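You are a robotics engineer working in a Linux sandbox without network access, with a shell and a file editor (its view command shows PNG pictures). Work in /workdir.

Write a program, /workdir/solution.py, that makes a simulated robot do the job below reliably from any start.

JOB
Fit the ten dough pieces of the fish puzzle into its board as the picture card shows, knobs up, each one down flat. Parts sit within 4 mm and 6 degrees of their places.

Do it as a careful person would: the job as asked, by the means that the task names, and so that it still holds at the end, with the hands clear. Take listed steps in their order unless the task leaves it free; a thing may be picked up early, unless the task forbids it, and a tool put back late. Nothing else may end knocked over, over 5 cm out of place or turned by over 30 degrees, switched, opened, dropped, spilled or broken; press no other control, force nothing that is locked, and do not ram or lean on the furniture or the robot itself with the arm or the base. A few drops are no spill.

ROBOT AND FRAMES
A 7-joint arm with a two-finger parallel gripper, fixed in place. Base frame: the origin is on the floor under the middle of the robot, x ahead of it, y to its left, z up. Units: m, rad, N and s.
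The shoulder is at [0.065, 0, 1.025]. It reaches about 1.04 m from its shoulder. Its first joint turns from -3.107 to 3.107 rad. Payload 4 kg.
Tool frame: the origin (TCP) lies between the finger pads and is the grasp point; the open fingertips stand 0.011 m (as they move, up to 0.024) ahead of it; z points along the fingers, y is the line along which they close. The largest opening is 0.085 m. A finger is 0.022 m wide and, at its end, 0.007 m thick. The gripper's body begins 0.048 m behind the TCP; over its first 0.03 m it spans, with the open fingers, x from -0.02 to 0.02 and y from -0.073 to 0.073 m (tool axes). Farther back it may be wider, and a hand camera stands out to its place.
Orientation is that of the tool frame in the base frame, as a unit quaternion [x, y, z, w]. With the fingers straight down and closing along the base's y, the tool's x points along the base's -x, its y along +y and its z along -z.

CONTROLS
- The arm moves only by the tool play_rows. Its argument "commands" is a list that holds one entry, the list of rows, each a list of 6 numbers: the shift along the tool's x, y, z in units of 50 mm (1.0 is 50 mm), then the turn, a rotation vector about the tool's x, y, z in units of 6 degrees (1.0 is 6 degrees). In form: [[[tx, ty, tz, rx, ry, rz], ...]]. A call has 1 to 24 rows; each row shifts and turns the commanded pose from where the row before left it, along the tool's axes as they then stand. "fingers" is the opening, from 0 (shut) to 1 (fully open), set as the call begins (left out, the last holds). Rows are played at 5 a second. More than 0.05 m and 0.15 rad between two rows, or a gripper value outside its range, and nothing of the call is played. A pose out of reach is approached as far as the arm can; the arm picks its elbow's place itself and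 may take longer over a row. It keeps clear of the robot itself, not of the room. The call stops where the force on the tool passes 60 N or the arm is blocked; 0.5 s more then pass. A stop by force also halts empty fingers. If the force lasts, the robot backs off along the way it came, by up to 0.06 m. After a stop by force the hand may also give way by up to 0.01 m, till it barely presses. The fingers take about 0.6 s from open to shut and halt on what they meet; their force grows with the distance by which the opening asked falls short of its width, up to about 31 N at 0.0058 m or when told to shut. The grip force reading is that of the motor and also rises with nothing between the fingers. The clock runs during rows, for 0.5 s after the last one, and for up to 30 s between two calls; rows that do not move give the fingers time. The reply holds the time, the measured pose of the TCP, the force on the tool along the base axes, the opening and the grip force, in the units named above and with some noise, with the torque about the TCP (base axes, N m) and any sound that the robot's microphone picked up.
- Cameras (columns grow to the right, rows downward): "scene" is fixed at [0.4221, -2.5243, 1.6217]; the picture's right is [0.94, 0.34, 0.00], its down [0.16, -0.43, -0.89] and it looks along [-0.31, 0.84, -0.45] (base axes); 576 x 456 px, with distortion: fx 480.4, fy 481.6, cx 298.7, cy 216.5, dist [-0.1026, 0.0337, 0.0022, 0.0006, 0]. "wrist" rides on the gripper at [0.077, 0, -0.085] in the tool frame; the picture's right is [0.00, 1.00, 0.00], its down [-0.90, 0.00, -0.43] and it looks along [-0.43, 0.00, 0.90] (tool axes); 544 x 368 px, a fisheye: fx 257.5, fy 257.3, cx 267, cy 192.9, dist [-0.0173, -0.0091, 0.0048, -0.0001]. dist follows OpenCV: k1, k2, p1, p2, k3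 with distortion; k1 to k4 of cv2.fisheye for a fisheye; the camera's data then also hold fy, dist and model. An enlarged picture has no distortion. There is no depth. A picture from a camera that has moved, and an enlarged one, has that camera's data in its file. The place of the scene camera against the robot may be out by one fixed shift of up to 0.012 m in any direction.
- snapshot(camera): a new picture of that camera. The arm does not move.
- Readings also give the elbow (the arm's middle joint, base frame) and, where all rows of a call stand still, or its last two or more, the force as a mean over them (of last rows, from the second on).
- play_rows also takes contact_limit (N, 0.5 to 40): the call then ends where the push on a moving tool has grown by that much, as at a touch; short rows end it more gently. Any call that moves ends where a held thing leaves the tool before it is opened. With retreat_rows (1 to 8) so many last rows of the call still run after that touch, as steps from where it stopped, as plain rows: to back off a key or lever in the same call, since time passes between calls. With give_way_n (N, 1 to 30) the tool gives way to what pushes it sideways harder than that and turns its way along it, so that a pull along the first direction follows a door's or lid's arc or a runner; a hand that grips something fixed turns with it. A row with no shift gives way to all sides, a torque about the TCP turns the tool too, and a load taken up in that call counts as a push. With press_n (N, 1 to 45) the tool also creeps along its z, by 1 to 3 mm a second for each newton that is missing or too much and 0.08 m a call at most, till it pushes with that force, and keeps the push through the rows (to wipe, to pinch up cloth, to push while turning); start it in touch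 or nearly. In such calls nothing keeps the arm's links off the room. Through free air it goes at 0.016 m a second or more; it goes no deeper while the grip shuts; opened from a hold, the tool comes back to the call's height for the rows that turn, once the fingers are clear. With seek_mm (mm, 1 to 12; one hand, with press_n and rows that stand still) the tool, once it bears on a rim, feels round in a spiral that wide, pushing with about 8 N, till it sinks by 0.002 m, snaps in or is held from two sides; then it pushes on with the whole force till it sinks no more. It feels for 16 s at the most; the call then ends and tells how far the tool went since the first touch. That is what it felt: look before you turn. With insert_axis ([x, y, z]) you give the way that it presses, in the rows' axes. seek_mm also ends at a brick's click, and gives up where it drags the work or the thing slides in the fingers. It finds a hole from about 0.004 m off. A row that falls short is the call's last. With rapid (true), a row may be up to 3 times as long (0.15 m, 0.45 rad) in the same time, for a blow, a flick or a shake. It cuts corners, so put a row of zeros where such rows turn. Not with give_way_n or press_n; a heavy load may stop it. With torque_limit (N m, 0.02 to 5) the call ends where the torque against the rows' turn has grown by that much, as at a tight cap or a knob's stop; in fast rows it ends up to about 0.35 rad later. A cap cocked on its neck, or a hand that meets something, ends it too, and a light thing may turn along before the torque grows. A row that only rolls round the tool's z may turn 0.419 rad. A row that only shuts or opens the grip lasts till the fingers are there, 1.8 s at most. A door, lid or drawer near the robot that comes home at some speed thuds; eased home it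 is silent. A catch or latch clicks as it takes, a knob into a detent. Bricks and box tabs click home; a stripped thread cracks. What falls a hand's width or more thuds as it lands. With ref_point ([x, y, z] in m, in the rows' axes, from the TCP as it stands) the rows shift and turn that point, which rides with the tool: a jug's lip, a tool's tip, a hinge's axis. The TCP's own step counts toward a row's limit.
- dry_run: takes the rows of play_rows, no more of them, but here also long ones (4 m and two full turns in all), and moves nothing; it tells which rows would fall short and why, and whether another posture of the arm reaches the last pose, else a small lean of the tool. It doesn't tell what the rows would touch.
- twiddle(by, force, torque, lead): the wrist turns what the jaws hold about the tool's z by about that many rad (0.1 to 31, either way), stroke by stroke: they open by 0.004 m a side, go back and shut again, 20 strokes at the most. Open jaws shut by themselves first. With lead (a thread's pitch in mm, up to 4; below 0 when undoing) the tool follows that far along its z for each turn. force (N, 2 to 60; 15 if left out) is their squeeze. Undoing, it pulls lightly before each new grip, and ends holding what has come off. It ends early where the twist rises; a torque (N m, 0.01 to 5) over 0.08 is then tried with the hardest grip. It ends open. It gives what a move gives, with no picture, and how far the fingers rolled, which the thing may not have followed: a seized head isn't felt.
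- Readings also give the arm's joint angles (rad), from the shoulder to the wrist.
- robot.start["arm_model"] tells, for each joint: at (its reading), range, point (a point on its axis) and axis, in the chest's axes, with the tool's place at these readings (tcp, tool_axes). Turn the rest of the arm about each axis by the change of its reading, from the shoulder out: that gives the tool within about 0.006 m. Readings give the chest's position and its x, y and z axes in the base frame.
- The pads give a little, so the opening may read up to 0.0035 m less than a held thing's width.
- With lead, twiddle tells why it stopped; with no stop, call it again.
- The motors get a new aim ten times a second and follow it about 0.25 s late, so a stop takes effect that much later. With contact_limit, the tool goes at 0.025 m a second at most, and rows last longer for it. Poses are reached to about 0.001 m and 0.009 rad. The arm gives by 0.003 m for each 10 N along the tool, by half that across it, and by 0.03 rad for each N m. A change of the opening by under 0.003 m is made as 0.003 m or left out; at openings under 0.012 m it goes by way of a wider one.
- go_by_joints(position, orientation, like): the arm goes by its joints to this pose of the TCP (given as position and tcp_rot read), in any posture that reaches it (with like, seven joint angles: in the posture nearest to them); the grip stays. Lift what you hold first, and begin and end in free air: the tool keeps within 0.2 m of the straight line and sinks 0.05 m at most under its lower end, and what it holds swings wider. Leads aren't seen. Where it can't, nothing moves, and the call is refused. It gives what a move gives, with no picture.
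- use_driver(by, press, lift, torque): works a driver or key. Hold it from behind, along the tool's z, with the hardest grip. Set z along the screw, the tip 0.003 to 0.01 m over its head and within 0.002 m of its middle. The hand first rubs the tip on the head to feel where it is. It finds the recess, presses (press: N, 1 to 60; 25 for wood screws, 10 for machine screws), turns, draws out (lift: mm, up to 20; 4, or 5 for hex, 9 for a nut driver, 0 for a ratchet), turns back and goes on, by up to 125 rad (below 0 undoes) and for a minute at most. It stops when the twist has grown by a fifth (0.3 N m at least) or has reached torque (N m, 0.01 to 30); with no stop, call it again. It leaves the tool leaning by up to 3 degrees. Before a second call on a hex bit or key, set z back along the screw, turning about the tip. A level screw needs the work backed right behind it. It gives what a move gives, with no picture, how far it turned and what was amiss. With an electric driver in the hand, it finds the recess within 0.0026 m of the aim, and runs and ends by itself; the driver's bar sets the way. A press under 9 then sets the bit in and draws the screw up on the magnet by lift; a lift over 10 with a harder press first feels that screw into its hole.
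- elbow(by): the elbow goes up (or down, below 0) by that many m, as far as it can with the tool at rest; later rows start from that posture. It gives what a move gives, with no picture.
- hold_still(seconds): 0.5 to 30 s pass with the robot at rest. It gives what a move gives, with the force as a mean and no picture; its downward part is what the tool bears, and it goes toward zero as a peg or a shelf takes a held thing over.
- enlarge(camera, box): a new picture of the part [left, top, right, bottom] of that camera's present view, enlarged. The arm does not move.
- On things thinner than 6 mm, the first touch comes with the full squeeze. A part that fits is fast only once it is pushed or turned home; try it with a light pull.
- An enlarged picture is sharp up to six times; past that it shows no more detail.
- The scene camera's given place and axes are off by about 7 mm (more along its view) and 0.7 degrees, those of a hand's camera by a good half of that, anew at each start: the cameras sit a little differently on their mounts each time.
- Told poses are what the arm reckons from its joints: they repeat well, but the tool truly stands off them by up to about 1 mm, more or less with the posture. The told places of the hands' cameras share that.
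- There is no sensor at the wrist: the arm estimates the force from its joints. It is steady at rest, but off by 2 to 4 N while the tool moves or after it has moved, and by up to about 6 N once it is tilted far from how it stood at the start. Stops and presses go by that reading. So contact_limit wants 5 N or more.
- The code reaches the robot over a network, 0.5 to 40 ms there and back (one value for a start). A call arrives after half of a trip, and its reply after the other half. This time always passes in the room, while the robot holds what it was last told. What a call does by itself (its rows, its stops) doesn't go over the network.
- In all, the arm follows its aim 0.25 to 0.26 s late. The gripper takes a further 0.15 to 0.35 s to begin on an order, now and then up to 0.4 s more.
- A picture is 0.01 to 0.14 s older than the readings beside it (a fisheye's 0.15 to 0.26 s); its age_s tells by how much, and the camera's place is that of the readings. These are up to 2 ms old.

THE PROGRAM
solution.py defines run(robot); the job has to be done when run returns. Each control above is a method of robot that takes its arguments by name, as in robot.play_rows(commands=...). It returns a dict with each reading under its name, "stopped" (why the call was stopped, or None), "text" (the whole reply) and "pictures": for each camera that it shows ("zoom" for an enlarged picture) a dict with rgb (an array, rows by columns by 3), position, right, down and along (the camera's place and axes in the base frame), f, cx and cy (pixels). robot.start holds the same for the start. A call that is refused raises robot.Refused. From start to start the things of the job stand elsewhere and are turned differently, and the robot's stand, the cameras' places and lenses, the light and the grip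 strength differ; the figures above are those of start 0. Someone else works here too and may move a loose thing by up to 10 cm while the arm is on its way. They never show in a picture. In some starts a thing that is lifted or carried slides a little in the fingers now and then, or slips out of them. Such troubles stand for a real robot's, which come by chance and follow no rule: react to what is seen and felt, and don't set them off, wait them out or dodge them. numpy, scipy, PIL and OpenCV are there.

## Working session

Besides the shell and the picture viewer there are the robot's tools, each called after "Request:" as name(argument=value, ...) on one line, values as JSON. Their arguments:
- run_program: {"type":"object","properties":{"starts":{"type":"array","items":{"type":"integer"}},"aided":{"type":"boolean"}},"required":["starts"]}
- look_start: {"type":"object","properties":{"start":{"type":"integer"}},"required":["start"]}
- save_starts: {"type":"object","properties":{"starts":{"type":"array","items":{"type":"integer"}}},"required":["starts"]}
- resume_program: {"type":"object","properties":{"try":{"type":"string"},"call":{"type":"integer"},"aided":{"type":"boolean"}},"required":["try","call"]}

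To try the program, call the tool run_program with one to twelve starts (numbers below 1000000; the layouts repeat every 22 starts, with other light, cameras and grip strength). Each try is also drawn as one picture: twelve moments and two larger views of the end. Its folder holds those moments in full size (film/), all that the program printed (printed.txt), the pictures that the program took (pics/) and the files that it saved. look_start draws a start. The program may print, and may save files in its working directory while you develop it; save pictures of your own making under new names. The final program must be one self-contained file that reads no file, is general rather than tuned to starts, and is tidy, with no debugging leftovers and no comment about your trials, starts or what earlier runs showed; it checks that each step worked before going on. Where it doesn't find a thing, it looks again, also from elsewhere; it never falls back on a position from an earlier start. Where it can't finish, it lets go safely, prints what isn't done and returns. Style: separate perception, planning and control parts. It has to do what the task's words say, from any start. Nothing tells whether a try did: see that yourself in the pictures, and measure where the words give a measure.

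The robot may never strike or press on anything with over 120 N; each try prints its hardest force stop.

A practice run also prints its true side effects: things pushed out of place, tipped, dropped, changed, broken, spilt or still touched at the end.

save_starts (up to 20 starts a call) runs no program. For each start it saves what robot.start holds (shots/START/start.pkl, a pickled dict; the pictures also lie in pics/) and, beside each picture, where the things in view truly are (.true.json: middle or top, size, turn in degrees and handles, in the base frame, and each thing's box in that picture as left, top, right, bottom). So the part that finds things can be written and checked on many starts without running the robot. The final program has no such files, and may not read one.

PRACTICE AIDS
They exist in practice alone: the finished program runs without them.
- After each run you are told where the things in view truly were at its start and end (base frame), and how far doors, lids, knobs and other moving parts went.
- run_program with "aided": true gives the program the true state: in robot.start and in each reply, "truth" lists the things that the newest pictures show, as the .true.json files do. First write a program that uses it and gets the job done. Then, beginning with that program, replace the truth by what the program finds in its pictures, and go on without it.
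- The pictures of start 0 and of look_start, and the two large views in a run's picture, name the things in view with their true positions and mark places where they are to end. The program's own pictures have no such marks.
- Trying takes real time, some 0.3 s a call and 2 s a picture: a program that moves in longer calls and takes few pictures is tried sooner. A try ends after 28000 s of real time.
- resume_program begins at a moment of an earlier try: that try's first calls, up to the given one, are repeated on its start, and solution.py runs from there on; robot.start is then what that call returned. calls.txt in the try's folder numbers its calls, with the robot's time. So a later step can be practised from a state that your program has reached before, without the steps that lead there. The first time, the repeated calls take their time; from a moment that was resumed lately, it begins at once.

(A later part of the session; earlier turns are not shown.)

```bash
cd /workdir && cat src/a_model.py src/b1_view.py
```

```text
"""Fit the ten knobbed dough pieces of the fish puzzle into its board.

The file has four parts: the model of the puzzle and the hand, perception
(wrist camera only), planning, and control.  Units are m, rad and N.
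"""
from collections import namedtuple

import cv2
import numpy as np
from scipy.ndimage import gaussian_filter1d
from scipy.optimize import least_squares
from scipy.spatial.transform import Rotation

# ======================================================================
# Model
# ======================================================================

MM = 0.001
DEG = np.pi / 180
UP = np.array([0.0, 0.0, 1.0])

# Corners of the cutting pattern in the board's frame (mm, head toward -x).
NODES = dict(
    nose=(-126, -2), h1=(-108, 28), h2=(-72, 50), m1=(-62, 0), h3=(-72, -48), h4=(-108, -27),
    t1=(-22, 60), c1=(-14, 8), b1=(-22, -58), t2=(36, 50), c2=(26, -4), b2=(36, -46),
    t3=(74, 22), b3=(74, -20), c3=(74, 2), tm=(112, -2), tt=(126, 58), tb=(120, -64),
    f1=(2, 94), f2=(48, 80), g1=(2, -90), g2=(26, -88))
FISH = "h4 h3 b1 g1 g2 b2 b3 tb tm tt t3 t2 f2 f1 t1 h2 h1 nose"
# The picture on the card: name, colour and corners of each piece.
PATTERN = (
    ("head", "yellow", "nose h4 h3 m1 h2 h1"),
    ("upper front", "red", "m1 c1 t1 h2"),
    ("lower front", "blue", "h3 b1 c1 m1"),
    ("upper middle", "orange", "c1 c2 t2 t1"),
    ("lower middle", "pink", "b1 b2 c2 c1"),
    ("rear", "green", "b2 b3 t3 t2 c2"),
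    ("upper tail", "purple", "c3 tm tt t3"),
    ("lower tail", "orange", "b3 tb tm c3"),
    ("top fin", "blue", "t1 t2 f2 f1"),
    ("belly fin", "red", "b1 g1 g2 b2"))

TABLE_HEIGHT = 0.73          # nominal; measured during the camera calibration
BOARD_HALF = (0.150, 0.115)
BOARD_TOP = 16.7 * MM
RECESS_FLOOR = 7.8 * MM
PIECE_TOP = 12.5 * MM
KNOB_MIDDLE = 28 * MM
KNOB_TOP = 34 * MM
KNOB_RADIUS = 7 * MM
GRIP_SQUASH = 0.14           # by this share the dough gets narrower between the fingers
CARD_HALF_WIDTH, CARD_HEIGHT, CARD_LEAN = 0.17, 0.26, 26 * DEG

FINGERTIP = 24 * MM          # ahead of the TCP when nearly shut
FINGER_HALF_WIDTH = 11 * MM
# Spheres (x, y, z, radius) in the tool frame that enclose the hand and the wrist.
HAND = np.array([
    (0, 0.045, -0.06, 0.026), (0, -0.045, -0.06, 0.026), (0, 0, -0.10, 0.047),
    (0, 0, -0.16, 0.047), (0, 0, -0.22, 0.047), (0, 0, -0.31, 0.065), (0.08, 0, -0.10, 0.03),
    (0.045, 0.02, -0.16, 0.035), (0.045, -0.02, -0.16, 0.035), (-0.035, 0, -0.12, 0.03)])


class Setback(Exception):
    """A step did not work; the job recovers and tries again."""


def wrap(angle):
    return (angle + np.pi) % (2 * np.pi) - np.pi


def unit(vectors):
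    return vectors / (np.linalg.norm(vectors, axis=-1, keepdims=True) + 1e-12)


def frame(position=(0, 0, 0), axes=np.eye(3)):
    """A pose as a 4 x 4 matrix."""
    pose = np.eye(4)
    pose[:3, :3], pose[:3, 3] = axes, position
    return pose


def turn(vector):
    return Rotation.from_rotvec(vector).as_matrix()


def flat(x, y, z, yaw):
    """The pose of a thing that lies level."""
    return frame((x, y, z), turn(yaw * UP))


def carry_points(pose, points):
    return points @ pose[:3, :3].T + pose[:3, 3]


def nudged(pose, step):
    """The pose shifted by step[:3] and turned about its own origin by step[3:6], in base axes."""
    return frame(pose[:3, 3] + step[:3], turn(step[3:6]) @ pose[:3, :3])


def difference(pose, other):
    """The step that takes `other` to `pose`."""
    return np.r_[pose[:3, 3] - other[:3, 3],
                 Rotation.from_matrix(pose[:3, :3] @ other[:3, :3].T).as_rotvec()]


def yaw_of(pose):
    return np.arctan2(pose[1, 0] - pose[0, 1], pose[0, 0] + pose[1, 1])


def lean_of(pose):
    return np.arccos(np.clip(pose[2, 2], -1, 1))


def knob_of(pose):
    return carry_points(pose, KNOB_MIDDLE * UP)


def tool_pose(readings):
    return frame(readings["position"], Rotation.from_quat(readings["tcp_rot"]).as_matrix())


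def hand_axes(tool):
    """Level axes that go with a tool pose: away from the camera, along the closing line, and up."""
    closing = unit(tool[:3, 1] * (1, 1, 0))
    return np.c_[np.cross(closing, UP), closing, UP]


def squash(direction, share):
    """The change of shape of a piece that is made narrower along one of its level directions."""
    direction = unit(np.r_[direction[:2], 0, 0])
    return -share * np.outer(direction, direction)


def at_height(outline, z):
    return np.c_[outline, np.broadcast_to(z, len(outline))]


def carry_outline(pose, outline):
    return outline @ pose[:2, :2].T + pose[:2, 3]


def depth_in(outline, points):
    """How far points lie inside a polygon; negative outside."""
    polygon = np.float32(outline / MM)
    return np.array([cv2.pointPolygonTest(polygon, (x / MM, y / MM), True) for x, y in points]) * MM


def edge_normals(outline):
    along = unit(np.roll(outline, -1, 0) - outline)
    return np.c_[along[:, 1], -along[:, 0]]


def grown(outline, by):
    """A counter-clockwise polygon with all its edges moved outward."""
    after = edge_normals(outline)
    before = np.roll(after, 1, 0)
    return outline + by * (before + after) / (1 + (before * after).sum(1, keepdims=True))


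def hull(*outlines):
    corners = np.float32(np.concatenate(outlines) / MM)
    return cv2.approxPolyDP(cv2.convexHull(corners), 0.05, True)[:, 0] * MM


def centroid(outline):
    following = np.roll(outline, -1, 0)
    cross = outline[:, 0] * following[:, 1] - outline[:, 1] * following[:, 0]
    return ((outline + following) * cross[:, None]).sum(0) / (3 * cross.sum())


def pattern_outline(corners):
    return np.array([NODES[name] for name in corners.split()]) * MM


def rectangle(half):
    return np.array([(-1, -1), (1, -1), (1, 1), (-1, 1)]) * np.array(half)


def rim_samples(outline, margin, spacing):
    """Points along the straight parts of a polygon, and the outward normal at each."""
    points, normals = [], []
    for start, end, normal in zip(outline, np.roll(outline, -1, 0), edge_normals(outline)):
        length = np.linalg.norm(end - start)
        share = np.linspace(margin, length - margin, int((length - 2 * margin) / spacing) + 1) / length
        points.append(start + share[:, None] * (end - start))
        normals.append(np.tile(normal, (len(share), 1)))
    return np.concatenate(points), np.concatenate(normals)


class Rim(namedtuple("Rim", "upper lower normals")):
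    """Points along a solid's upper and lower edge, and the outward normal at each."""

    def silhouette(self, eye):
        """The points that the eye sees farthest out, with their normals and tangents."""
        slope = ((eye - self.upper) * self.normals).sum(1) / (eye[2] - self.upper[:, 2])
        drop = self.lower - self.upper
        side_seen = (drop * self.normals).sum(1) > slope * drop[:, 2]
        return np.where(side_seen[:, None], self.lower, self.upper), self.normals, np.cross(UP, self.normals)


class Ball(namedtuple("Ball", "centre radius")):
    """The head of a knob."""

    def silhouette(self, eye):
        """Like a rim's, without the part where the stem shows."""
        sight = unit(eye - self.centre)
        first = unit(np.cross(sight, (1, 0, 0)))
        angles = np.arange(0, 360, 9)[:, None] * DEG
        normals = np.cos(angles) * first + np.sin(angles) * np.cross(sight, first)
        normals = normals[normals[:, 2] > -0.06]
        return self.centre + self.radius * normals, normals, np.cross(sight, normals)


def rim_of(outline, upper, lower, margin, spacing, side=1):
    """The rim along an outline; `upper` and `lower` are (offset, height) in mm; side -1 is a hole."""
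    points, normals = rim_samples(outline, margin * MM, spacing * MM)
    edges = [at_height(points + offset * MM * normals, z * MM) for offset, z in (upper, lower)]
    return Rim(*edges, side * at_height(normals, 0))


class Piece:
    """One piece.  Its origin lies on its underside, below the knob."""

    def __init__(self, name, colour, corners):
        self.name, self.colour = f"{colour} {name}", colour
        outline = grown(pattern_outline(corners), -0.7 * MM)
        middle = centroid(outline)
        self.outline = outline - middle
        self.place = flat(*middle, RECESS_FLOOR, 0)
        self.radius = np.linalg.norm(self.outline, axis=1).max()
        self.rim = rim_of(self.outline, (-0.05, 12.0), (-0.05, 1.3), 3.5, 1.2)

    def lies_flat(self, pose, height):
        """Whether all corners are down at a height, and none rests on the board or on another piece."""
        corners = carry_points(pose, at_height(self.outline, 0))[:, 2] - height
        return abs(corners).max() < 4.5 * MM

    def offset(self, pose):
        """How far a pose in the board's frame is from the piece's place: distance and angle."""
        step = difference(pose, self.place)
        return np.linalg.norm(step[:2]), abs(step[5])


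PIECES = [Piece(*entry) for entry in PATTERN]
KNOB = Ball((KNOB_MIDDLE + 1.4 * MM) * UP, KNOB_RADIUS)
RECESS = grown(pattern_outline(FISH), 0.7 * MM)
BOARD_RIM = Rim(*map(np.concatenate, zip(
    rim_of(RECESS, (0, 16.2), (-0.7, 7.9), 4, 2, side=-1),
    rim_of(rectangle(BOARD_HALF), (-0.15, 16.7), (0, 0), 20, 4))))


# ======================================================================
# Perception
# ======================================================================

# Each surface's place in the chroma plane, once the table is balanced to TABLE_RGB.
TABLE_RGB = np.array([160.0, 180.0, 140.0])
CHROMA = dict(
    table=(0.003, 0.056), white=(0.025, 0.033), wood=(0.12, 0.091), yellow=(0.21, 0.24),
    orange=(0.32, 0.175), red=(0.40, -0.012), pink=(0.21, -0.022), green=(-0.13, 0.24),
    blue=(-0.27, -0.11), purple=(0.035, -0.13))
LABEL = {name: number for number, name in enumerate(CHROMA)}


def classify(rgb):
    """The label of the surface whose colour is nearest, whatever the brightness."""
    rgb = rgb + np.float32(7)
    red, green, blue = np.moveaxis(rgb / rgb.sum(-1, keepdims=True), -1, 0)
    x, y = (red - (green + blue) / 2) * 0.8165, (green - blue) * 0.7071
    return np.argmin([(x - cx) ** 2 + (y - cy) ** 2 for cx, cy in CHROMA.values()], 0)


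def table_balance(rgb):
    """Channel gains that give the pale green table top its reference colour."""
    pixels = cv2.blur(rgb, (5, 5)).reshape(-1, 3)[::3].astype(float)
    pixels = pixels[pixels.sum(1) > 200]
    red, green, blue = (pixels / pixels.sum(1, keepdims=True)).T
    greenness = green - (red + blue) / 2
    pale = (abs(red - blue) < 0.16) & (greenness < 0.12)
    typical = np.percentile(greenness[pale], 94)
    return TABLE_RGB / np.median(pixels[pale & (abs(greenness - typical) < 0.012)], 0)


def camera_pose(picture):
    """Where the robot reckons its camera to be."""
    left, _, right = np.linalg.svd(np.c_[picture["right"], picture["down"], picture["along"]])
    return frame(picture["position"], left @ right)


def project(lens, pose, points):
    """Pixels of base-frame points, for a fisheye or an enlarged picture."""
    x, y, z = np.moveaxis((points - pose[:3, 3]) @ pose[:3, :3], -1, 0)
    if lens.get("model") == "fisheye":
        radius = np.hypot(x, y) + 1e-12
        angle = np.minimum(np.arctan2(radius, z), 1.5)
        scale = angle * np.polyval([*lens["dist"][::-1], 1], angle ** 2) / radius
    else:
        scale = 1 / np.maximum(z, 1e-6)
    return np.stack([lens["cx"] + lens["f"] * scale * x,
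                     lens["cy"] + lens.get("fy", lens["f"]) * scale * y], -1)


def prism(pose, outline, bottom, top):
    """The bounding planes, in the base frame, of a convex outline drawn up between two heights."""
    normals = edge_normals(outline)
    planes = np.r_[np.c_[normals, np.zeros(len(normals)), -(normals * outline).sum(1)],
                   [(0, 0, 1, -top), (0, 0, -1, bottom)]]
    return planes @ np.linalg.inv(pose)


def piece_solids(piece, pose):
    """What a piece hides; not the upper edge of a neighbour that lies level with it."""
    return [prism(pose, grown(piece.outline, 0.5 * MM), 0, PIECE_TOP - MM), knob_solid(pose)]


def knob_solid(pose):
    return prism(pose, rectangle((KNOB_RADIUS, KNOB_RADIUS)), PIECE_TOP, KNOB_TOP)


def finger_solids(tool, opening):
    """What the fingers hide: each one's tip, its backing and its links, as outlines in (y, z)."""
    y = opening / 2 - 0.7 * MM
    tip = FINGERTIP + 0.3 * MM - 2 * opening ** 2
    parts = (
        (11.5 * MM, [(y, tip - 0.040), (y + 0.0085, tip - 0.040), (y + 0.0085, tip), (y, tip)]),
        (8 * MM, [(y + 0.003, tip - 0.06), (y + 0.0205, tip - 0.06), (y + 0.016, tip - 0.0135),
                  (y + 0.012, tip - 0.0085), (y + 0.003, tip - 0.0085)]),
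        (14 * MM, [(y + 0.003, -0.09), (0.075, -0.09), (0.068, -0.05), (y + 0.022, tip - 0.040),
                   (y + 0.003, tip - 0.037)]))
    solids = [prism(tool, rectangle((0.03, 0.06)), -0.12, -0.065)]
    for side in (1, -1):
        axes = frame(axes=np.array([(0, 0, side), (side, 0, 0), (0, 1, 0)]))
        solids += [prism(tool @ axes, np.array(outline), -half, half) for half, outline in parts]
    return solids


class View:
    """A colour-balanced picture with the corrected pose of its camera."""

    def __init__(self, picture, gains, mount, tool, opening):
        self.lens = picture
        self.rgb = picture["rgb"] * gains.astype(np.float32)
        self.told = camera_pose(picture)
        self.pose = self.told @ mount
        self.eye = self.pose[:3, 3]
        self.tool = tool
        self.fingers = finger_solids(tool, opening)

    def pixels(self, points):
        return project(self.lens, self.pose, points)

    def inside(self, pixels):
        height, width = self.rgb.shape[:2]
        u, v = np.moveaxis(pixels, -1, 0)
        within = (u > 1) & (v > 1) & (u < width - 2) & (v < height - 2)
        if self.lens.get("model") == "fisheye":
            within &= np.hypot(u - self.lens["cx"], v - self.lens["cy"]) < 0.98 * self.lens["f"]
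        return within

    def sample(self, pixels):
        return cv2.remap(self.rgb, pixels.astype(np.float32), None, cv2.INTER_LINEAR,
                         borderMode=cv2.BORDER_REPLICATE)

    def hidden(self, points, solids=()):
        """Which points lie behind the fingers or one of the convex solids."""
        behind = np.zeros(len(points), bool)
        for planes in [*self.fingers, *solids]:
            depth = points @ planes[:, :3].T + planes[:, 3]
            rate = (self.eye - points) @ planes[:, :3].T
            crossing = -depth / np.where(abs(rate) < 1e-12, 1e-12, rate)
            enter = np.where(rate < 0, crossing, 0).max(1)
            leave = np.where(rate >= 0, crossing, 1).min(1)
            behind |= np.maximum(enter, 0) < np.minimum(leave, 1)
        return behind

    def sunken(self, points, board):
        """Which points lie behind the board."""
        inverse = np.linalg.inv(board)
        local, eye = carry_points(inverse, points), carry_points(inverse, self.eye)
        share = (BOARD_TOP + 0.5 * MM - local[:, 2]) / (eye[2] - local[:, 2])
        exits = (local + share[:, None] * (eye - local))[:, :2]
        return (share > 0.01) & (abs(exits) < BOARD_HALF).all(1) & (depth_in(RECESS, exits) < 0.3 * MM)


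def find_edges(view, centres, outward, colour, reach, grain):
    """Where a colour ends along lines in a picture.

    The lines run through `centres` along `outward`, `reach` pixels either way; `grain` is
    the pixels to a millimetre.  Returns the offsets along the lines and which of them are good.
    """
    step = max(0.5, 0.12 * grain)
    side = int(max(2.5, 0.9 * grain) / step)
    half = int(reach / step) + 2 * side
    offsets = np.arange(-half, half + 1) * step
    lines = centres[:, None] + offsets[:, None] * outward[:, None]
    along = 0.5 * grain * outward[:, None, ::-1] * (1, -1)
    rgb = sum(view.sample(lines + shift * along) for shift in (-1, 0, 1)) / 3
    own = classify(rgb) == LABEL[colour]

    # The rough place is where most of the colour lies inside and least outside.
    score = np.cumsum(np.where(own, 1.0, -1.0), 1) - 0.2 * abs(offsets) / step
    rough = score[:, 2 * side:-2 * side].argmax(1) + 2 * side
    rows = np.arange(len(rough))[:, None]
    strip = rough[:, None] + np.arange(-2 * side, 2 * side + 1)
    rgb, own = rgb[rows, strip], own[rows, strip]
    good = (own[:, :2 * side].mean(1) > 0.6) & (own[:, 2 * side + 1:].mean(1) < 0.4)
    good &= view.inside(lines[rows, strip]).all(1)

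    # The exact place is the steepest fall of a signal that ignores shade on the outer surface.
    inner, outer = rgb[:, :side].mean(1), rgb[:, -side:].mean(1)
    backdrop = unit(outer) * np.clip(np.linalg.norm(outer, axis=1, keepdims=True) / 60, 0, 1)
    signal = (rgb * unit(inner - (inner * backdrop).sum(1, keepdims=True) * backdrop)[:, None]).sum(2)
    fall = -gaussian_filter1d(signal, max(0.8 / step, side / 4), axis=1, order=1, mode="nearest")
    peak = fall[:, side:-side].argmax(1) + side
    before, top, after = fall[rows, peak[:, None] + (-1, 0, 1)].T
    good &= (top >= before) & (top >= after) & (top * side > 2)
    between = np.clip(0.5 * (before - after) / np.minimum(before - 2 * top + after, -1e-9), -1, 1)
    return offsets[rough] + (peak - 2 * side + between) * step, good


# Something to seek in pictures: a rim or ball, its colour, and a test for the points that a view can't see.
Feature = namedtuple("Feature", "solid colour obscured")


class Trace:
    """The edges that one view shows near a feature's silhouette."""

    def __init__(self, view, feature, pose, reach):
        solid, colour, obscured = feature
        local, normals, tangents = solid.silhouette(carry_points(np.linalg.inv(pose), view.eye))
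        points = carry_points(pose, local)
        pixels = view.pixels(points)
        out = normals @ np.linalg.inv(pose[:3, :3])
        along = unit(view.pixels(carry_points(pose, local + MM * tangents)) - pixels)
        outward = along[:, ::-1] * (1, -1)
        grain = ((view.pixels(points + MM * unit(out)) - pixels) * outward).sum(1)
        outward, grain = outward * np.sign(grain)[:, None], abs(grain)
        margin = (2.2 * grain[:, None] + 4) * outward
        seen = view.inside(pixels - margin) & view.inside(pixels + margin) & (grain > 0.05)
        seen &= ~obscured(view, points + 0.8 * MM * out)
        used, offsets, typical = np.flatnonzero(seen), np.zeros(0), 1.0
        if len(used):
            typical = np.median(grain[used])
            offsets, good = find_edges(view, pixels[used], outward[used], colour, reach / MM * typical, typical)
            used, offsets = used[good], offsets[good]
        self.view, self.expected = view, seen.sum()
        self.local, self.outward, self.grain = local[used], outward[used], grain[used]
        self.edges = pixels[used] + offsets[:, None] * self.outward
        # Errors along one edge go together, so a single sample counts for little.
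        self.noise = np.full(len(used), max(0.5, 0.8 / typical) * MM)
        self.tolerance = np.full(len(used), max(0.25 * MM, 0.35 / typical * MM, 0.12 * reach))

    def misses(self, pose):
        moved = self.view.pixels(carry_points(pose, self.local))
        return ((moved - self.edges) * self.outward).sum(1) / self.grain * MM

    def agreeing(self, pose):
        return int((abs(self.misses(pose)) < np.maximum(1.8 * self.tolerance, 0.65 * MM)).sum())


# support: the share of the first feature's outline in view that lies on an edge;
# length: how many of its samples do; extra: how many samples of the other features do.
Fit = namedtuple("Fit", "pose params covariance support length extra")


def fit_outline(views, features, build, spread, reaches):
    """Fits the silhouettes of a thing's features to the edges of their colours.

    `build` turns parameters into the thing's pose, `spread` is how far each parameter may be
    from zero, and `reaches` are the shrinking distances (mm) within which edges are sought.
    """
    spread = np.array(spread, float) + 1e-7
    params = np.zeros(len(spread))
    for reach in reaches:
        traces = [Trace(view, feature, build(params), reach * MM) for feature in features for view in views]
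        outlines, others = traces[:len(views)], traces[len(views):]
        if sum(len(trace.edges) for trace in outlines) < 8:
            return Fit(build(0 * params), 0 * params, np.diag(spread ** 2), 0.0, 0, 0)
        noise = np.concatenate([trace.noise for trace in traces])
        tolerance = np.concatenate([trace.tolerance for trace in traces])

        def misses(trial):
            pose = build(trial)
            return np.concatenate([trace.misses(pose) for trace in traces])

        miss = misses(params)
        slopes = np.array([misses(params + 1e-5 * axis) - miss for axis in np.eye(len(params))]).T / 1e-5
        for slack in (4, 2, 1.4, 1, 1):
            weights = 1 / (1 + (miss / (slack * tolerance)) ** 2) ** 2 / noise ** 2
            information = (slopes.T * weights) @ slopes + np.diag(spread ** -2)
            params = params - np.linalg.solve(information, slopes.T @ (weights * miss) + params / spread ** 2)
            miss = misses(params)
    pose = build(params)
    length, extra = (sum(trace.agreeing(pose) for trace in group) for group in (outlines, others))
    support = length / sum(trace.expected for trace in outlines)
    return Fit(pose, params, np.linalg.inv(information), support, length, extra)


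def solve_mount(views, fits):
    """The correction of the camera's mount and the board's pose that make several fits agree.

    Also returns how well they do, in units of the expected error.
    """
    arm_error = np.diag([0.3 * MM] * 3 + [0.001] * 3) ** 2
    weights = [np.linalg.cholesky(np.linalg.inv(fit.covariance + arm_error)).T for fit in fits]
    seen = [np.linalg.inv(view.pose) @ fit.pose for view, fit in zip(views, fits)]

    def errors(x):
        mount, board = nudged(np.eye(4), x[:6]), flat(*x[6:])
        misfits = [weight @ difference(view.told @ mount @ pose, board)
                   for view, pose, weight in zip(views, seen, weights)]
        return np.r_[np.concatenate(misfits), x[:3] / (4 * MM), x[3:6] / 0.007, (x[8] - TABLE_HEIGHT) / (2 * MM)]

    first = fits[0].pose
    solution = least_squares(errors, np.r_[np.zeros(6), first[:3, 3], yaw_of(first)], x_scale=MM)
    return nudged(np.eye(4), solution.x[:6]), flat(*solution.x[6:]), np.sqrt(np.mean(solution.fun ** 2))


class Camera:
    """Takes the wrist pictures.  It holds the colour balance and the correction of the mount."""

    def __init__(self, robot, opening):
        self.robot, self.opening = robot, opening
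        self.first = robot.start["pictures"]["wrist"]
        self.in_tool = np.linalg.inv(tool_pose(robot.start)) @ camera_pose(self.first)
        self.gains = table_balance(self.first["rgb"])
        self.mount = np.eye(4)

    def view(self, picture):
        tool = camera_pose(picture) @ np.linalg.inv(self.in_tool)
        return View(picture, self.gains, self.mount, tool, self.opening())

    def wide(self, rebalance=False):
        picture = self.robot.snapshot(camera="wrist")["pictures"]["wrist"]
        if rebalance:
            self.gains = table_balance(picture["rgb"])
        return self.view(picture)

    def close(self, tool, point, radius):
        """An enlarged view of a level disc."""
        angles = np.linspace(0, 2 * np.pi, 16)
        circle = point + radius * np.c_[np.cos(angles), np.sin(angles), np.zeros(16)]
        pixels = project(self.first, tool @ self.in_tool @ self.mount, circle)
        size = np.array(self.first["rgb"].shape[1::-1])
        low = np.clip(pixels.min(0), 0, size - 24)
        high = np.clip(pixels.max(0), low + 24, size)
        reply = self.robot.enlarge(camera="wrist", box=[int(side) for side in (*low, *high)])
        return self.view(reply["pictures"]["zoom"])
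```

```bash
cd /workdir && cat src/b2_chart.py src/b3_scene.py src/z_dev.py dev/base.py dev/brief.sh
```

```text
class Chart:
    """The colour labels of one or more views, laid out on a square of a level plane; -1 is unseen."""

    def __init__(self, views, centre, half, cell, solids=()):
        self.cell = cell
        steps = np.arange(-half, half + cell / 2, cell)
        x, y = np.meshgrid(centre[0] + steps, centre[1] + steps)
        self.points = np.stack([x, y, np.full_like(x, centre[2])], -1)
        self.labels = np.full(x.shape, -1)
        for view in views:
            pixels = view.pixels(self.points)
            fresh = view.inside(pixels) & (self.labels < 0)
            fresh[fresh] = ~view.hidden(self.points[fresh], solids)
            self.labels[fresh] = classify(cv2.GaussianBlur(view.sample(pixels), (0, 0), 0.7))[fresh]

    def patches(self, colour, least_area, bridge):
        """The points of each connected patch of a colour, largest first.

        Gaps of up to `bridge` cells are closed; if that is negative, such necks are cut.
        """
        mask = cv2.morphologyEx(np.uint8(self.labels == LABEL[colour]),
                                cv2.MORPH_CLOSE if bridge > 0 else cv2.MORPH_OPEN, np.ones((abs(bridge),) * 2))
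        _, numbers, stats, _ = cv2.connectedComponentsWithStats(mask, connectivity=4)
        areas = stats[1:, cv2.CC_STAT_AREA] * self.cell ** 2
        return [self.points[numbers == k + 1] for k in np.argsort(-areas) if areas[k] > least_area]

    def match(self, stencil, yaw):
        """The score (-1 to 1) and the pose of the place where a stencil fits best.

        The stencil lists, for each colour, polygons painted one over the other with
        1 (is that colour), -1 (is not) or 0 (may be either).
        """
        rotation = turn(yaw * UP)[:2, :2]
        total, weight = 0, 0
        for colour, polygons in stencil.items():
            polygons = [(outline @ rotation.T / self.cell, sign) for outline, sign in polygons]
            half = int(max(abs(outline).max() for outline, _ in polygons)) + 1
            kernel = np.zeros((2 * half + 1,) * 2, np.float32)
            for outline, sign in polygons:
                cv2.fillPoly(kernel, [np.int32(np.round((outline + half) * 16))], sign, shift=4)
            evidence = np.float32(2 * (self.labels == LABEL[colour]) - 1 + (self.labels < 0))
            total = total + cv2.filter2D(evidence, -1, kernel, borderType=cv2.BORDER_CONSTANT)
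            weight += abs(kernel).sum()
        best = np.unravel_index(total.argmax(), total.shape)
        return Match(total[best] / weight, flat(*self.points[best], yaw))


Match = namedtuple("Match", "score pose")
Table = namedtuple("Table", "pose half")


def best_of(matches):
    return max(matches, key=lambda match: match.score, default=Match(-1.0, None))


def strip(left, right, near, far):
    return np.array([(left, near), (right, near), (right, far), (left, far)])


BOARD_STENCIL = dict(
    wood=[(rectangle(BOARD_HALF), 1), (RECESS, -1)],
    table=[(grown(rectangle(BOARD_HALF), 0.02), 1), (grown(rectangle(BOARD_HALF), 0.004), 0)])
CARD_STENCIL = dict(
    white=[(strip(-0.168, 0.168, 0.001, 0.010), 1)],
    wood=[(strip(-0.145, 0.145, 0.022, 0.032), 1)],
    table=[(strip(-0.19, 0.19, -0.012, 0.012), 1), (strip(-0.174, 0.174, -0.003, 0.02), 0)])


def find_table(views, centre, shoulder):
    """The part of the table top that is in view, with its y axis pointing away from the robot."""
    patches = Chart(views, centre, 0.8, 5 * MM).patches("table", 0.02, bridge=-5)
    if not patches:
        return None
    middle, size, angle = cv2.minAreaRect(np.float32(np.concatenate(patches)[:, :2]))
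    away = np.arctan2(*(middle - shoulder[:2])[::-1])
    quarters = round(wrap(away - np.pi / 2 - angle * DEG) / (np.pi / 2))
    half = np.roll(size, quarters) / 2
    return Table(flat(*middle, centre[2], angle * DEG + quarters * np.pi / 2), half)


def find_card(view, table):
    """The middle of the card's lower edge, where it stands on the table."""
    chart = Chart([view], table.pose[:3, 3], 0.5, 4 * MM)
    match = best_of(chart.match(CARD_STENCIL, yaw_of(table.pose) + yaw) for yaw in np.arange(-30, 31, 2) * DEG)
    return match.pose if match.score > 0.5 else None


def card_solid(card):
    leaning = card @ frame(axes=turn([-CARD_LEAN, 0, 0]))
    return prism(leaning, rectangle((CARD_HALF_WIDTH, 4 * MM)), 0, CARD_HEIGHT / np.cos(CARD_LEAN))


def match_board(view, centre, half, yaws, solids):
    chart = Chart([view], centre + BOARD_TOP * UP, half, 5 * MM, solids)
    match = best_of(chart.match(BOARD_STENCIL, yaw) for yaw in yaws)
    return Match(match.score, nudged(match.pose, np.r_[-BOARD_TOP * UP, 0, 0, 0]))


def match_piece(view, outline, colour, around, solids):
    """The best fitting turns of a piece that lies level near a point, best first."""
    top = around + PIECE_TOP * UP
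    chart = Chart([view], top, 0.07, 2 * MM, solids)
    parallax = (view.eye - top)[:2] / (view.eye - top)[2]
    matches = []
    for yaw in np.arange(0, 360, 5) * DEG:
        toward_eye = parallax @ turn(yaw * UP)[:2, :2]
        body = hull(outline, outline + PIECE_TOP * toward_eye)
        knob = rectangle((KNOB_RADIUS, KNOB_RADIUS))
        knob = hull(knob, knob - (KNOB_MIDDLE - PIECE_TOP) * toward_eye)
        stencil = [(grown(body, 7 * MM), -1), (grown(body, -chart.cell / 2), 1), (knob, 0)]
        score, pose = chart.match({colour: stencil}, yaw)
        matches.append(Match(score, flat(*pose[:2, 3], around[2], yaw)))
    peaks = [match for before, match, after in zip(matches[-1:] + matches, matches, matches[1:] + matches)
             if before.score <= match.score >= after.score]
    return sorted(peaks, key=lambda match: -match.score)


# A piece as fitted to a picture: its pose, how it is squashed, and the fit itself.
Sighting = namedtuple("Sighting", "pose shape fit")
# The piece in the fingers: its pose in the tool frame and its shape there.
Hold = namedtuple("Hold", "piece pose shape")


def spread_of(shift, rise, lean, yaw, squashing=0.0):
    """Allowances for a piece's fit, from millimetres, degrees and a share of its width."""
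    return np.r_[np.array([shift, shift, rise]) * MM, np.array([lean, lean, yaw]) * DEG, squashing]


class Scene:
    """What is known of the table and the things on it."""

    def __init__(self):
        self.height = TABLE_HEIGHT
        self.table = self.card = self.board = self.hold = None
        self.loose = {}     # poses in the base frame
        self.seated = {}    # poses in the board's frame
        self.shapes = {piece: np.eye(4) for piece in PIECES}
        self.pinched = {piece: np.zeros(3) for piece in PIECES}   # the last grip's line, in the piece's frame

    def missing(self):
        return [piece for piece in PIECES if piece not in self.loose and piece not in self.seated
                and not (self.hold and self.hold.piece is piece)]

    def lacks(self, colour):
        return any(piece.colour == colour for piece in self.missing())

    def lying(self):
        """The pose in the base frame of each piece that is known and not held."""
        return {**self.loose, **{piece: self.board @ pose for piece, pose in self.seated.items()}}

    def forget(self, piece):
        self.loose.pop(piece, None)
        self.seated.pop(piece, None)

    def forms(self, piece):
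        """The shapes that a piece may have: as last seen, or dented by its last grip."""
        dents = (0, 0.08, 0.16) if self.pinched[piece].any() else (0,)
        return [self.shapes[piece] + squash(self.pinched[piece], dent) for dent in dents]

    def board_gap(self, point):
        """How far a point is from the board, seen from above."""
        local = carry_points(np.linalg.inv(self.board), point)[:2]
        return np.linalg.norm(np.maximum(abs(local) - BOARD_HALF, 0))

    def on_table(self, piece):
        return piece.lies_flat(self.loose[piece], self.height)

    def solids(self, view, but=None):
        """All that may hide something in a view, apart from one piece."""
        bodies = {piece: pose @ self.shapes[piece] for piece, pose in self.lying().items()}
        if self.hold:
            bodies[self.hold.piece] = view.tool @ self.hold.pose @ self.hold.shape
        solids = [solid for piece, pose in bodies.items() if piece is not but
                  for solid in piece_solids(piece, pose)]
        return solids + self.card_solids()

    def card_solids(self):
        return [] if self.card is None else [card_solid(self.card)]

    # ---- the board ----

    def fit_board(self, view, guess, shift, rise, reaches):
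        """The board near a guess; `shift` and `rise` (mm) say how far off that may be."""
        level = flat(*guess[:2, 3], self.height, yaw_of(guess))
        spread = np.array([shift, shift, rise, 3 * rise, 3 * rise, 5 * shift]) * MM
        solids = self.solids(view)
        rim = Feature(BOARD_RIM, "wood", lambda _, points: view.hidden(points, solids))
        return fit_outline([view], [rim], lambda step: nudged(level, step), spread, reaches)

    def track_board(self, view):
        """Updates the board from a view; false if it isn't where it was."""
        fit = self.fit_board(view, self.board, 1.5, 0.7, (4, 2, 1))
        print("   board", np.round(difference(fit.pose, self.board) * K, 2), round(fit.support, 2), fit.length)  #D
        if fit.support < 0.5 or fit.length < 25:
            return False
        self.board = fit.pose
        return True

    def find_board(self, view):
        """Searches a wide view for the board."""
        known, self.seated = self.seated, {}
        centre = np.r_[self.table.pose[:2, 3], self.height]
        match = match_board(view, centre, 0.5, np.arange(0, 360, 5) * DEG, self.solids(view))
        self.seated, before, self.board = known, self.board, match.pose
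        fit = self.fit_board(view, match.pose, 12, 2, (16, 10, 5, 3, 2))
        print("   find board", round(match.score, 2), round(fit.support, 2), fit.length)  #D
        found = match.score > 0.25 and fit.support > 0.55 and fit.length > 120
        self.board = fit.pose if found else before
        return found

    # ---- the pieces ----

    def fit_piece(self, views, piece, pose, shape, spread, reaches, with_knob=False):
        """A piece near a pose.  It shifts and turns about its knob, along the hand's level axes."""
        axes, knob = hand_axes(views[0].tool), knob_of(pose)
        narrower = squash(self.pinched[piece], 1.0)
        solids = {view: self.solids(view, but=piece) for view in views}

        def rigid(params):
            return frame(knob + axes @ params[:3], turn(axes @ params[3:6])) @ frame(-knob) @ pose

        def obscured(view, points):
            return view.hidden(points, solids[view] + [knob_solid(pose)]) | view.sunken(points, self.board)

        features = [Feature(piece.rim, piece.colour, obscured)]
        if with_knob:
            features.append(Feature(KNOB, "wood", lambda view, points: view.hidden(points, solids[view])))
        fit = fit_outline(views, features, lambda params: rigid(params) @ (shape + params[6] * narrower),
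                          spread, reaches)
        return Sighting(rigid(fit.params), shape + fit.params[6] * narrower, fit)

    def leads(self, view, colour, centre, half, cell):
        """The middles of the patches of a colour on the table that no known piece explains."""
        chart = Chart([view], np.r_[centre[:2], self.height + PIECE_TOP], half, cell, self.card_solids())
        known = [prism(pose, grown(piece.outline, 4 * MM), -5 * MM, PIECE_TOP + 4 * MM)
                 for piece, pose in self.lying().items() if piece.colour == colour]
        middles = []
        for patch in chart.patches(colour, 2e-4, bridge=3):
            patch = patch[~view.hidden(patch, known)]
            if len(patch) * cell ** 2 > 2e-4:
                local = carry_points(np.linalg.inv(self.table.pose), patch.mean(0))
                if (abs(local[:2]) < self.table.half + 0.01).all():
                    middles.append(patch.mean(0))
        return middles

    def guesses(self, view, colour, point):
        """The likely pieces, level poses and shapes for a patch of colour whose top is at a point."""
        for piece in PIECES:
            if piece.colour == colour and piece not in self.seated:
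                for shape in self.forms(piece):
                    outline = carry_outline(shape, piece.outline)
                    matches = match_piece(view, outline, colour, point - PIECE_TOP * UP, self.card_solids())
                    for match in matches[:4]:
                        if match.score > max(0.2, matches[0].score - 0.15):
                            yield piece, match.pose, shape

    def accept(self, sightings, views):
        """Records the best of some sightings if it shows most of an outline and has no close rival."""
        def quality(entry):
            piece, sighting = entry
            return sighting.fit.length / (len(views) * len(piece.rim.upper)), sighting.fit.support

        sightings = sorted(sightings, key=lambda entry: -sum(quality(entry)))
        print("   accept", [(e[0].name, round(yaw_of(e[1].pose) / DEG), *np.round(quality(e), 2).tolist()) for e in sightings[:3]])  #D
        if not sightings:
            return None
        piece, sighting = sightings[0]
        covered, support = quality(sightings[0])
        rivals = [sum(quality((other, rival))) for other, rival in sightings
                  if other is not piece or abs(difference(rival.pose, sighting.pose)[5]) > 20 * DEG]
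        if support < 0.75 or covered < (0.65 if len(views) == 1 else 0.3):
            return None
        if max(rivals, default=0) > covered + support - 0.15:
            return None
        self.record(piece, sighting)
        return piece

    def identify(self, view, colour, point):
        """Finds which piece lies flat on the table at a point, and how."""
        return self.accept([
            (piece, self.fit_piece([view], piece, pose, shape, spread_of(4, 0, 0, 8, 0.04), (5, 3, 1.5)))
            for piece, pose, shape in self.guesses(view, colour, point)], [view])

    def triangulate(self, views, colour, point):
        """Finds which piece lies at a point, at any height and lean; the first view is from above."""
        sightings = []
        eye = views[0].eye
        for rise in np.array([0, 10, 20, 30]) * MM:
            top = point + (eye - point) * rise / (eye - point)[2]
            for piece, pose, shape in self.guesses(views[0], colour, top):
                rough = self.fit_piece(views, piece, pose, shape, spread_of(5, 8, 15, 10, 0.03), (10, 7, 5), True)
                sightings.append((piece, self.fit_piece(
                    views, piece, rough.pose, rough.shape, spread_of(3, 5, 8, 5, 0.02), (5, 3, 2, 1.5), True)))
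        return self.accept(sightings, views)

    def record(self, piece, sighting):
        """Notes a piece as seated if it is down flat in its place, and else as loose."""
        self.forget(piece)
        pose, self.shapes[piece] = sighting.pose, sighting.shape
        local = np.linalg.inv(self.board) @ pose
        distance, angle = piece.offset(local)
        if piece.lies_flat(local, RECESS_FLOOR) and distance < 3 * MM and angle < 4.5 * DEG:
            self.seated[piece] = flat(*local[:2, 3], RECESS_FLOOR, yaw_of(local))
        elif piece.lies_flat(pose, self.height):
            self.loose[piece] = flat(*pose[:2, 3], self.height, yaw_of(pose))
        else:
            self.loose[piece] = pose

    def track_loose(self, view, piece, shift):
        """Updates a loose piece that may be `shift` mm off; false if it isn't there."""
        sighting = self.fit_piece([view], piece, self.loose[piece], self.shapes[piece],
                                  spread_of(shift, 0, 0, 1.5 * shift), (2.5 * shift, shift + 1, 2, 1))
        print("   loose", show(sighting))  #D
        if sighting.fit.support < 0.7 or sighting.fit.length < 25:
            return False
        self.loose[piece] = sighting.pose
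        return True

    def track_seated(self, view):
        """Updates the seated pieces that a view shows well."""
        for piece, pose in self.seated.items():
            sighting = self.fit_piece([view], piece, self.board @ pose, self.shapes[piece],
                                      spread_of(0.3, 0, 0, 0.4), (1.5, 1))
            if sighting.fit.support > 0.7 and sighting.fit.length > 25:
                print("   neighbour", piece.name, show(sighting))  #D
                self.seated[piece] = np.linalg.inv(self.board) @ sighting.pose

    def take_hold(self, view, piece):
        """Measures a piece that has just been pinched and still rests where it lay."""
        pose = self.loose[piece]
        shape = self.shapes[piece] + squash(self.pinched[piece], GRIP_SQUASH)
        sighting = self.fit_piece([view], piece, pose, shape, spread_of(1.5, 0.2, 0.3, 3, 0.05), (5, 3, 2, 1))
        print("   pinched", show(sighting))  #D
        if sighting.fit.support < 0.6 or sighting.fit.length < 20:
            return False
        self.forget(piece)
        self.hold = Hold(piece, np.linalg.inv(view.tool) @ sighting.pose, sighting.shape)
        return True

    def track_hold(self, view):
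        """Updates the held piece.  Returns how far its rim has moved in the fingers, or None if unseen."""
        piece, pose = self.hold.piece, view.tool @ self.hold.pose
        sighting = self.fit_piece([view], piece, pose, self.hold.shape, spread_of(0.3, 0, 0, 0.6, 0.015), (2, 1))
        print("   held", show(sighting))  #D
        shift = np.linalg.norm(sighting.fit.params[:2])
        if sighting.fit.support < 0.8 or shift > 0.5 * MM:
            sliding = np.r_[np.array([3, 0.4, 3]) * MM, np.array([3, 10, 4]) * DEG, 0.02]
            sighting = self.fit_piece([view], piece, pose, self.hold.shape, sliding, (10, 6, 3, 2, 1))
            print("   slid", show(sighting))  #D
        if sighting.fit.support < 0.6 or sighting.fit.length < 15:
            return None
        self.hold = Hold(piece, np.linalg.inv(view.tool) @ sighting.pose, sighting.shape)
        moved = carry_points(sighting.pose, piece.rim.upper) - carry_points(pose, piece.rim.upper)
        return np.linalg.norm(moved, axis=1).max()

    def confirm(self, view, piece, pose):
        """Measures a piece that should lie flat at a pose, from above; false if it doesn't."""
        self.forget(piece)
        for shape in self.forms(piece):
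            level = self.fit_piece([view], piece, pose, shape, spread_of(2, 0, 0, 3, 0.04), (6, 3))
            sighting = self.fit_piece([view], piece, level.pose, level.shape, spread_of(3, 4, 8, 2, 0.02), (4, 2, 1), True)
            print("   confirm", piece.name, show(level), show(sighting))  #D
            fit = sighting.fit
            if fit.support > 0.65 and fit.length > 0.25 * len(piece.rim.upper) and fit.extra >= 8:
                if not piece.lies_flat(sighting.pose, pose[2, 3]):
                    return False
                sighting = self.fit_piece([view], piece, level.pose, level.shape, spread_of(1, 0, 0, 2, 0.02), (2, 1))
                self.record(piece, sighting)
                return True
        return False


import pickle, builtins, time, traceback
K = np.array([1e3, 1e3, 1e3, 57.3, 57.3, 57.3])
np.set_printoptions(precision=3, suppress=True, linewidth=200, legacy='1.25')
def show(s): return f"{np.round(s.fit.params*np.r_[K,100],2)} {s.fit.support:.2f} {s.fit.length}+{s.fit.extra}"
_LOG = []
_out = open('out.txt', 'w')
def print(*a, **k):
    builtins.print(*a, file=_out, flush=True)
    if not str(a[0]).startswith(('  ', 'CARRY')): builtins.print(*a)
class Proxy:
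    def __init__(s, robot): s.r = robot; s.start = robot.start; s.Refused = robot.Refused; s.n = 0; s.last = robot.start
    def __getattr__(s, name):
        def call(**kw):
            r = getattr(s.r, name)(**kw); s.n += 1
            if name in ('snapshot', 'enlarge'):
                sc = s.job.scene; ix = PIECES.index
                pic = dict(r['pictures']['wrist' if name == 'snapshot' else 'zoom']); pic['rgb'] = cv2.imencode('.png', pic['rgb'])[1]
                _LOG.append(dict(n=s.n, pic=pic, truth=r.get('truth'), grip=s.last['grip_width'], gf=s.last['grip_force'], tool=tool_pose(s.last), gains=s.job.camera.gains, mount=s.job.camera.mount,
                    tag=[f.name for f in traceback.extract_stack() if f.name not in ('call', 'close', 'wide', 'look', 'look_down')][-1],
                    scene=dict(height=sc.height, table=sc.table and tuple(sc.table), card=sc.card, board=sc.board, hold=sc.hold and (ix(sc.hold.piece), *sc.hold[1:]),
                               **{k: {ix(p): v for p, v in getattr(sc, k).items()} for k in ('loose', 'seated', 'shapes', 'pinched')})))
                print('  pic', len(_LOG) - 1, _LOG[-1]['tag'], 'call', s.n, 't', s.last['t'])
            else: s.last = r
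            return r
        return call
def run(robot):
    p = Proxy(robot); p.job = Job(p); t = time.time()
    try: p.job.run()
    finally:
        pickle.dump(_LOG, open('log.pkl', 'wb')); sc = p.job.scene
        builtins.print('calls', p.n, 'pics', len(_LOG), 'real %.0f' % (time.time() - t), 'attempts', list(p.job.attempts.values()))
        if sc.seated: builtins.print('worst offset', np.round(np.max([q.offset(v) for q, v in sc.seated.items()], 0) * [1e3, 57.3], 2))
import sys,time,glob,pickle; sys.path.insert(0,'/workdir')
import numpy as np
K=np.array([1e3,1e3,1e3,57.3,57.3,57.3])
for f in ('src/a_model.py','src/b1_view.py','src/b2_chart.py','src/b3_scene.py','src/c_planning.py'): exec(open('/workdir/'+f).read())
_h=open('/workdir/dev/x_head.py').read(); exec(_h[_h.index('def truth_pose'):])
np.set_printoptions(precision=2,suppress=True,linewidth=190,legacy='1.25')
def show(s): return f"{np.round(s.fit.params*np.r_[K,100],2)} {s.fit.support:.2f} {s.fit.length}+{s.fit.extra}"
def load(run):
    run=glob.glob('/workdir/runs/'+run)[0]
    L=pickle.load(open(run+'/log.pkl','rb')); W={}
    for l in L:
        class A: truth=l['truth']
        old=dict(W); upd(A,W); l['W']=dict(W); l['fresh']={k for k in W if W[k] is not old.get(k)}
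    return L
def view_of(L,i):
    l=L[i]; p=dict(l['pic']); p['rgb']=cv2.imdecode(p['rgb'],1)
    return View(p,l['gains'],l['mount'],l['tool'],l['grip'])
def scene_of(L,i):
    d=L[i]['scene']; s=Scene(); s.height=d['height']; s.table=d['table'] and Table(*d['table']); s.card=d['card']; s.board=d['board']
    s.hold=d['hold'] and Hold(PIECES[d['hold'][0]],*d['hold'][1:])
    for k in ('loose','seated','shapes','pinched'): setattr(s,k,{PIECES[j]:v for j,v in d[k].items()})
    return s
def image(v,k=1): return cv2.resize(np.uint8(np.clip(v.rgb*1.2,0,255)),None,fx=k,fy=k)
def save(name,ims,cols=3):
    h=max(i.shape[0] for i in ims); w=max(i.shape[1] for i in ims); rows=-(-len(ims)//cols); o=np.zeros((rows*h,min(cols,len(ims))*w,3),np.uint8)
    for n,i in enumerate(ims): o[n//cols*h:n//cols*h+i.shape[0],n%cols*w:n%cols*w+i.shape[1]]=i
    cv2.imwrite(name,o[...,::-1])
def draw(v,rim,pose,solids=(),board=None,im=None,k=1):
    if im is None: im=image(v,k)
    P=carry_points(pose,rim.silhouette(carry_points(np.linalg.inv(pose),v.eye))[0]); h=v.hidden(P,solids)
    if board is not None: h|=v.sunken(P,board)
    for q,hh in zip(v.pixels(P),h):
        if abs(q).max()<5000: cv2.circle(im,tuple(np.int32((q*k+(k-1)/2)*16)),14,(255,0,255) if hh else (0,255,255),-1,cv2.LINE_AA,4)
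    return im
def edges(v,rim,colour,pose,obscured,reach=1,im=None,k=1):
    """yellow: expected silhouette, green: agreeing edges, red: others"""
    if im is None: im=image(v,k)
    P=carry_points(pose,rim.silhouette(carry_points(np.linalg.inv(pose),v.eye))[0]); out=rim.silhouette(carry_points(np.linalg.inv(pose),v.eye))[1]@np.linalg.inv(pose[:3,:3])
    h=obscured(v,P+0.8*MM*out); t=Trace(v,Feature(rim,colour,obscured),pose,reach*MM)
    def dot(q,c):
        if abs(q).max()<5000: cv2.circle(im,tuple(np.int32((q*k+(k-1)/2)*16)),20,c,-1,cv2.LINE_AA,4)
    for q,hh in zip(v.pixels(P),h):
        if not hh: dot(q,(0,0,0))
    if len(t.edges):
        for q,m,tol in zip(t.edges,t.misses(pose),t.tolerance): dot(q,(0,255,255) if abs(m)<1.8*tol else (255,0,255))
    return im
def piece_edges(S,v,piece,pose,shape,**k):
    sol=S.solids(v,but=piece)+[knob_solid(pose)]
    return edges(v,piece.rim,piece.colour,pose@shape,lambda v,p:v.hidden(p,sol)|v.sunken(p,S.board),**k)
def board_edges(S,v,pose,**k):
    sol=S.solids(v); return edges(v,BOARD_RIM,'wood',pose,lambda v,p:v.hidden(p,sol),**k)

def cases_of(runs,word):
    for r in runs:
      for d in sorted(glob.glob('/workdir/runs/'+r)):
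        L=load(d.split('/')[-1]); seen=set()
        for t in open(d+'/out.txt').read().split('\n'):
            w=t.split()
            if w and w[0]=='pic': i=int(w[1])
            if w and w[0]==word and i not in seen: seen.add(i); yield d.split('/')[-1],L,i,t
#!/bin/bash
# brief log of a run: carries, grips, setbacks
grep -v -E "^ +(pic|travel|board|neighbour|settle|cal |accept|held|loose|pinched|align|half down|floor)" runs/$1/out.txt | sed -e 's/the arm stopped: stopped in //; s/; the commanded pose is now the measured one//' | awk '{ if ($1=="pinch"||$1=="steady") printf " |%s", substr($0,3); else if ($1=="confirm") printf " |c %s %s", $(NF-1), $NF; else printf "\n%s", $0 }' | uniq -c | cut -c7-190 | head -${2:-60}
```

```bash
cd /workdir && cat dev/t8.py; ls runs | tr '\n' ' ' | tail -c 900; ls shots | tr '\n' ' '; cat dev/x_head.py | tail -30; cat dev/edit.py
```

```text
exec(open('dev/base.py').read())
for s in range(int(sys.argv[1]),22,2):
    st=pickle.load(open('shots/%d/start.pkl'%s,'rb')) if glob.glob('shots/%d'%s) else pickle.load(open('shots/0/start.pkl','rb'))
    L=overviews(s); G0=table_balance(L[0]['pic']['rgb']); G=table_balance(L[1]['pic']['rgb']); vs=[View(l['pic'],G,np.eye(4),l['tool'],l['grip']) for l in L]
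    sc=Scene(); pl=Planner(st,sc,frame((0.0767,0,-0.0847)))
    t0=find_table([View(L[0]['pic'],G0,np.eye(4),L[0]['tool'],L[0]['grip'])],np.r_[vs[0].eye[:2],.73],pl.shoulder)
    t1=find_table(vs[1:2],np.r_[vs[1].eye[:2],.73],pl.shoulder)
    sc.table=find_table(vs[1:],np.r_[vs[1].eye[:2],.73],pl.shoulder); sc.card=find_card(vs[1],sc.table); W=L[-1]['W']
    import io,contextlib
    with contextlib.redirect_stdout(io.StringIO()) as o: ok=sc.find_board(vs[1])
    sc.loose={PIECES[i]:W[i] for i in range(10) if i in W}; t=time.time(); out=[]
    for p in sc.loose:
        c=pl.carry(p,())
        out.append('None' if c is None else '%.0f%s/%d'%(c.cost,'' if c.stopover is None else 'S',round(c.start.tilt/DEG)))
    print(s,'az0 %.0f'%(pl.azimuth(t0.pose[:3,3])/DEG),t1.half,sc.table.half,ok,o.getvalue().strip()[11:],'|',*out,'%.0fs'%(time.time()-t),'cal',[round(pl.strain(x),1) for x in pl.calibration_stances()],'ov',max(round(pl.strain(x),1) for x in pl.overviews(sc.table.pose[:3,3])),flush=True)
002_start1 003_start0 004_start0 005_start0 006_start2 007_start0 008_start0 009_start0 011_start0 012_start0 013_start0 014_start0 015_start0 016_start0 017_start1 017_start3 018_start1 019_start3 019_start4 019_start5 019_start6 019_start7 020_start1 020_start4 020_start7 021_start0 021_start1 021_start10 021_start2 021_start3 021_start4 021_start5 021_start6 021_start7 021_start8 021_start9 022_start11 022_start12 022_start13 022_start14 022_start15 022_start16 022_start17 022_start18 022_start19 022_start20 022_start21 023_start0 024_start0 025_start0 025_start3 025_start5 025_start9 026_start0 027_start0 028_start0 029_start0 030_start0 031_start0 032_start0 033_start0 034_start1 034_start2 034_start3 035_start0 0 1 10 11 12 13 14 15 16 17 18 19 2 20 21 3 4 5 6 7 8 9 
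import pickle, builtins
K = np.array([1e3, 1e3, 1e3, 57.3, 57.3, 57.3])
np.set_printoptions(precision=3, suppress=True, linewidth=200, legacy='1.25')
def show(s): return f"{np.round(s.fit.params*np.r_[K,100],2)} {s.fit.support:.2f} {s.fit.length}"
def print(*a,**k): pass
out=open('out.txt','w')
def log(*a): builtins.print(*a,file=out,flush=True)
def truth_pose(t,piece=None):
    T=flat(*t['centre'][:2],t['foot_top_z'][0],t['yaw']*DEG)
    if piece is not None: T=T@flat(*-(piece.outline.min(0)+piece.outline.max(0))/2,0,0)
    return T
SIZES=np.array([[0.062,0.093],[0.056,0.058],[0.056,0.064],[0.056,0.062],[0.056,0.064],[0.047,0.09],[0.05,0.055],[0.044,0.06],[0.066,0.042],[0.054,0.042]])
def upd(A,W):
    for t in A.truth or []:
        if t['name']=='puzzle board': W['board']=truth_pose(t)
        if t['name']=='puzzle piece':
            k=min(range(10),key=lambda i:abs(SIZES[i]-t['size'][:2]).sum()); c=[i for i in range(10) if abs(SIZES[i]-t['size'][:2]).sum()<0.0005]
            if len(c)>1:
                if all(i in W for i in c): k=min(c,key=lambda i:np.linalg.norm(W[i][:2,3]-t['centre'][:2]))
                else: k=[i for i in c if i not in W][0]
            W[k]=truth_pose(t,PIECES[k]); W[k,'t']=t
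def sub(path, old, new):
    path='/workdir/src/'+path; s=open(path).read()
    assert s.count(old)==1, (s.count(old), path, old[:70])
    open(path,'w').write(s.replace(old,new))
def between(path, a, b, new):
    path='/workdir/src/'+path; s=open(path).read()
    assert s.count(a)==1, (s.count(a), a); i=s.index(a); j=s.index(b,i+1)
    open(path,'w').write(s[:i]+new+s[j:])
A,B1,B2,B3,C,D='a_model.py','b1_view.py','b2_chart.py','b3_scene.py','c_planning.py','d_control.py'
```

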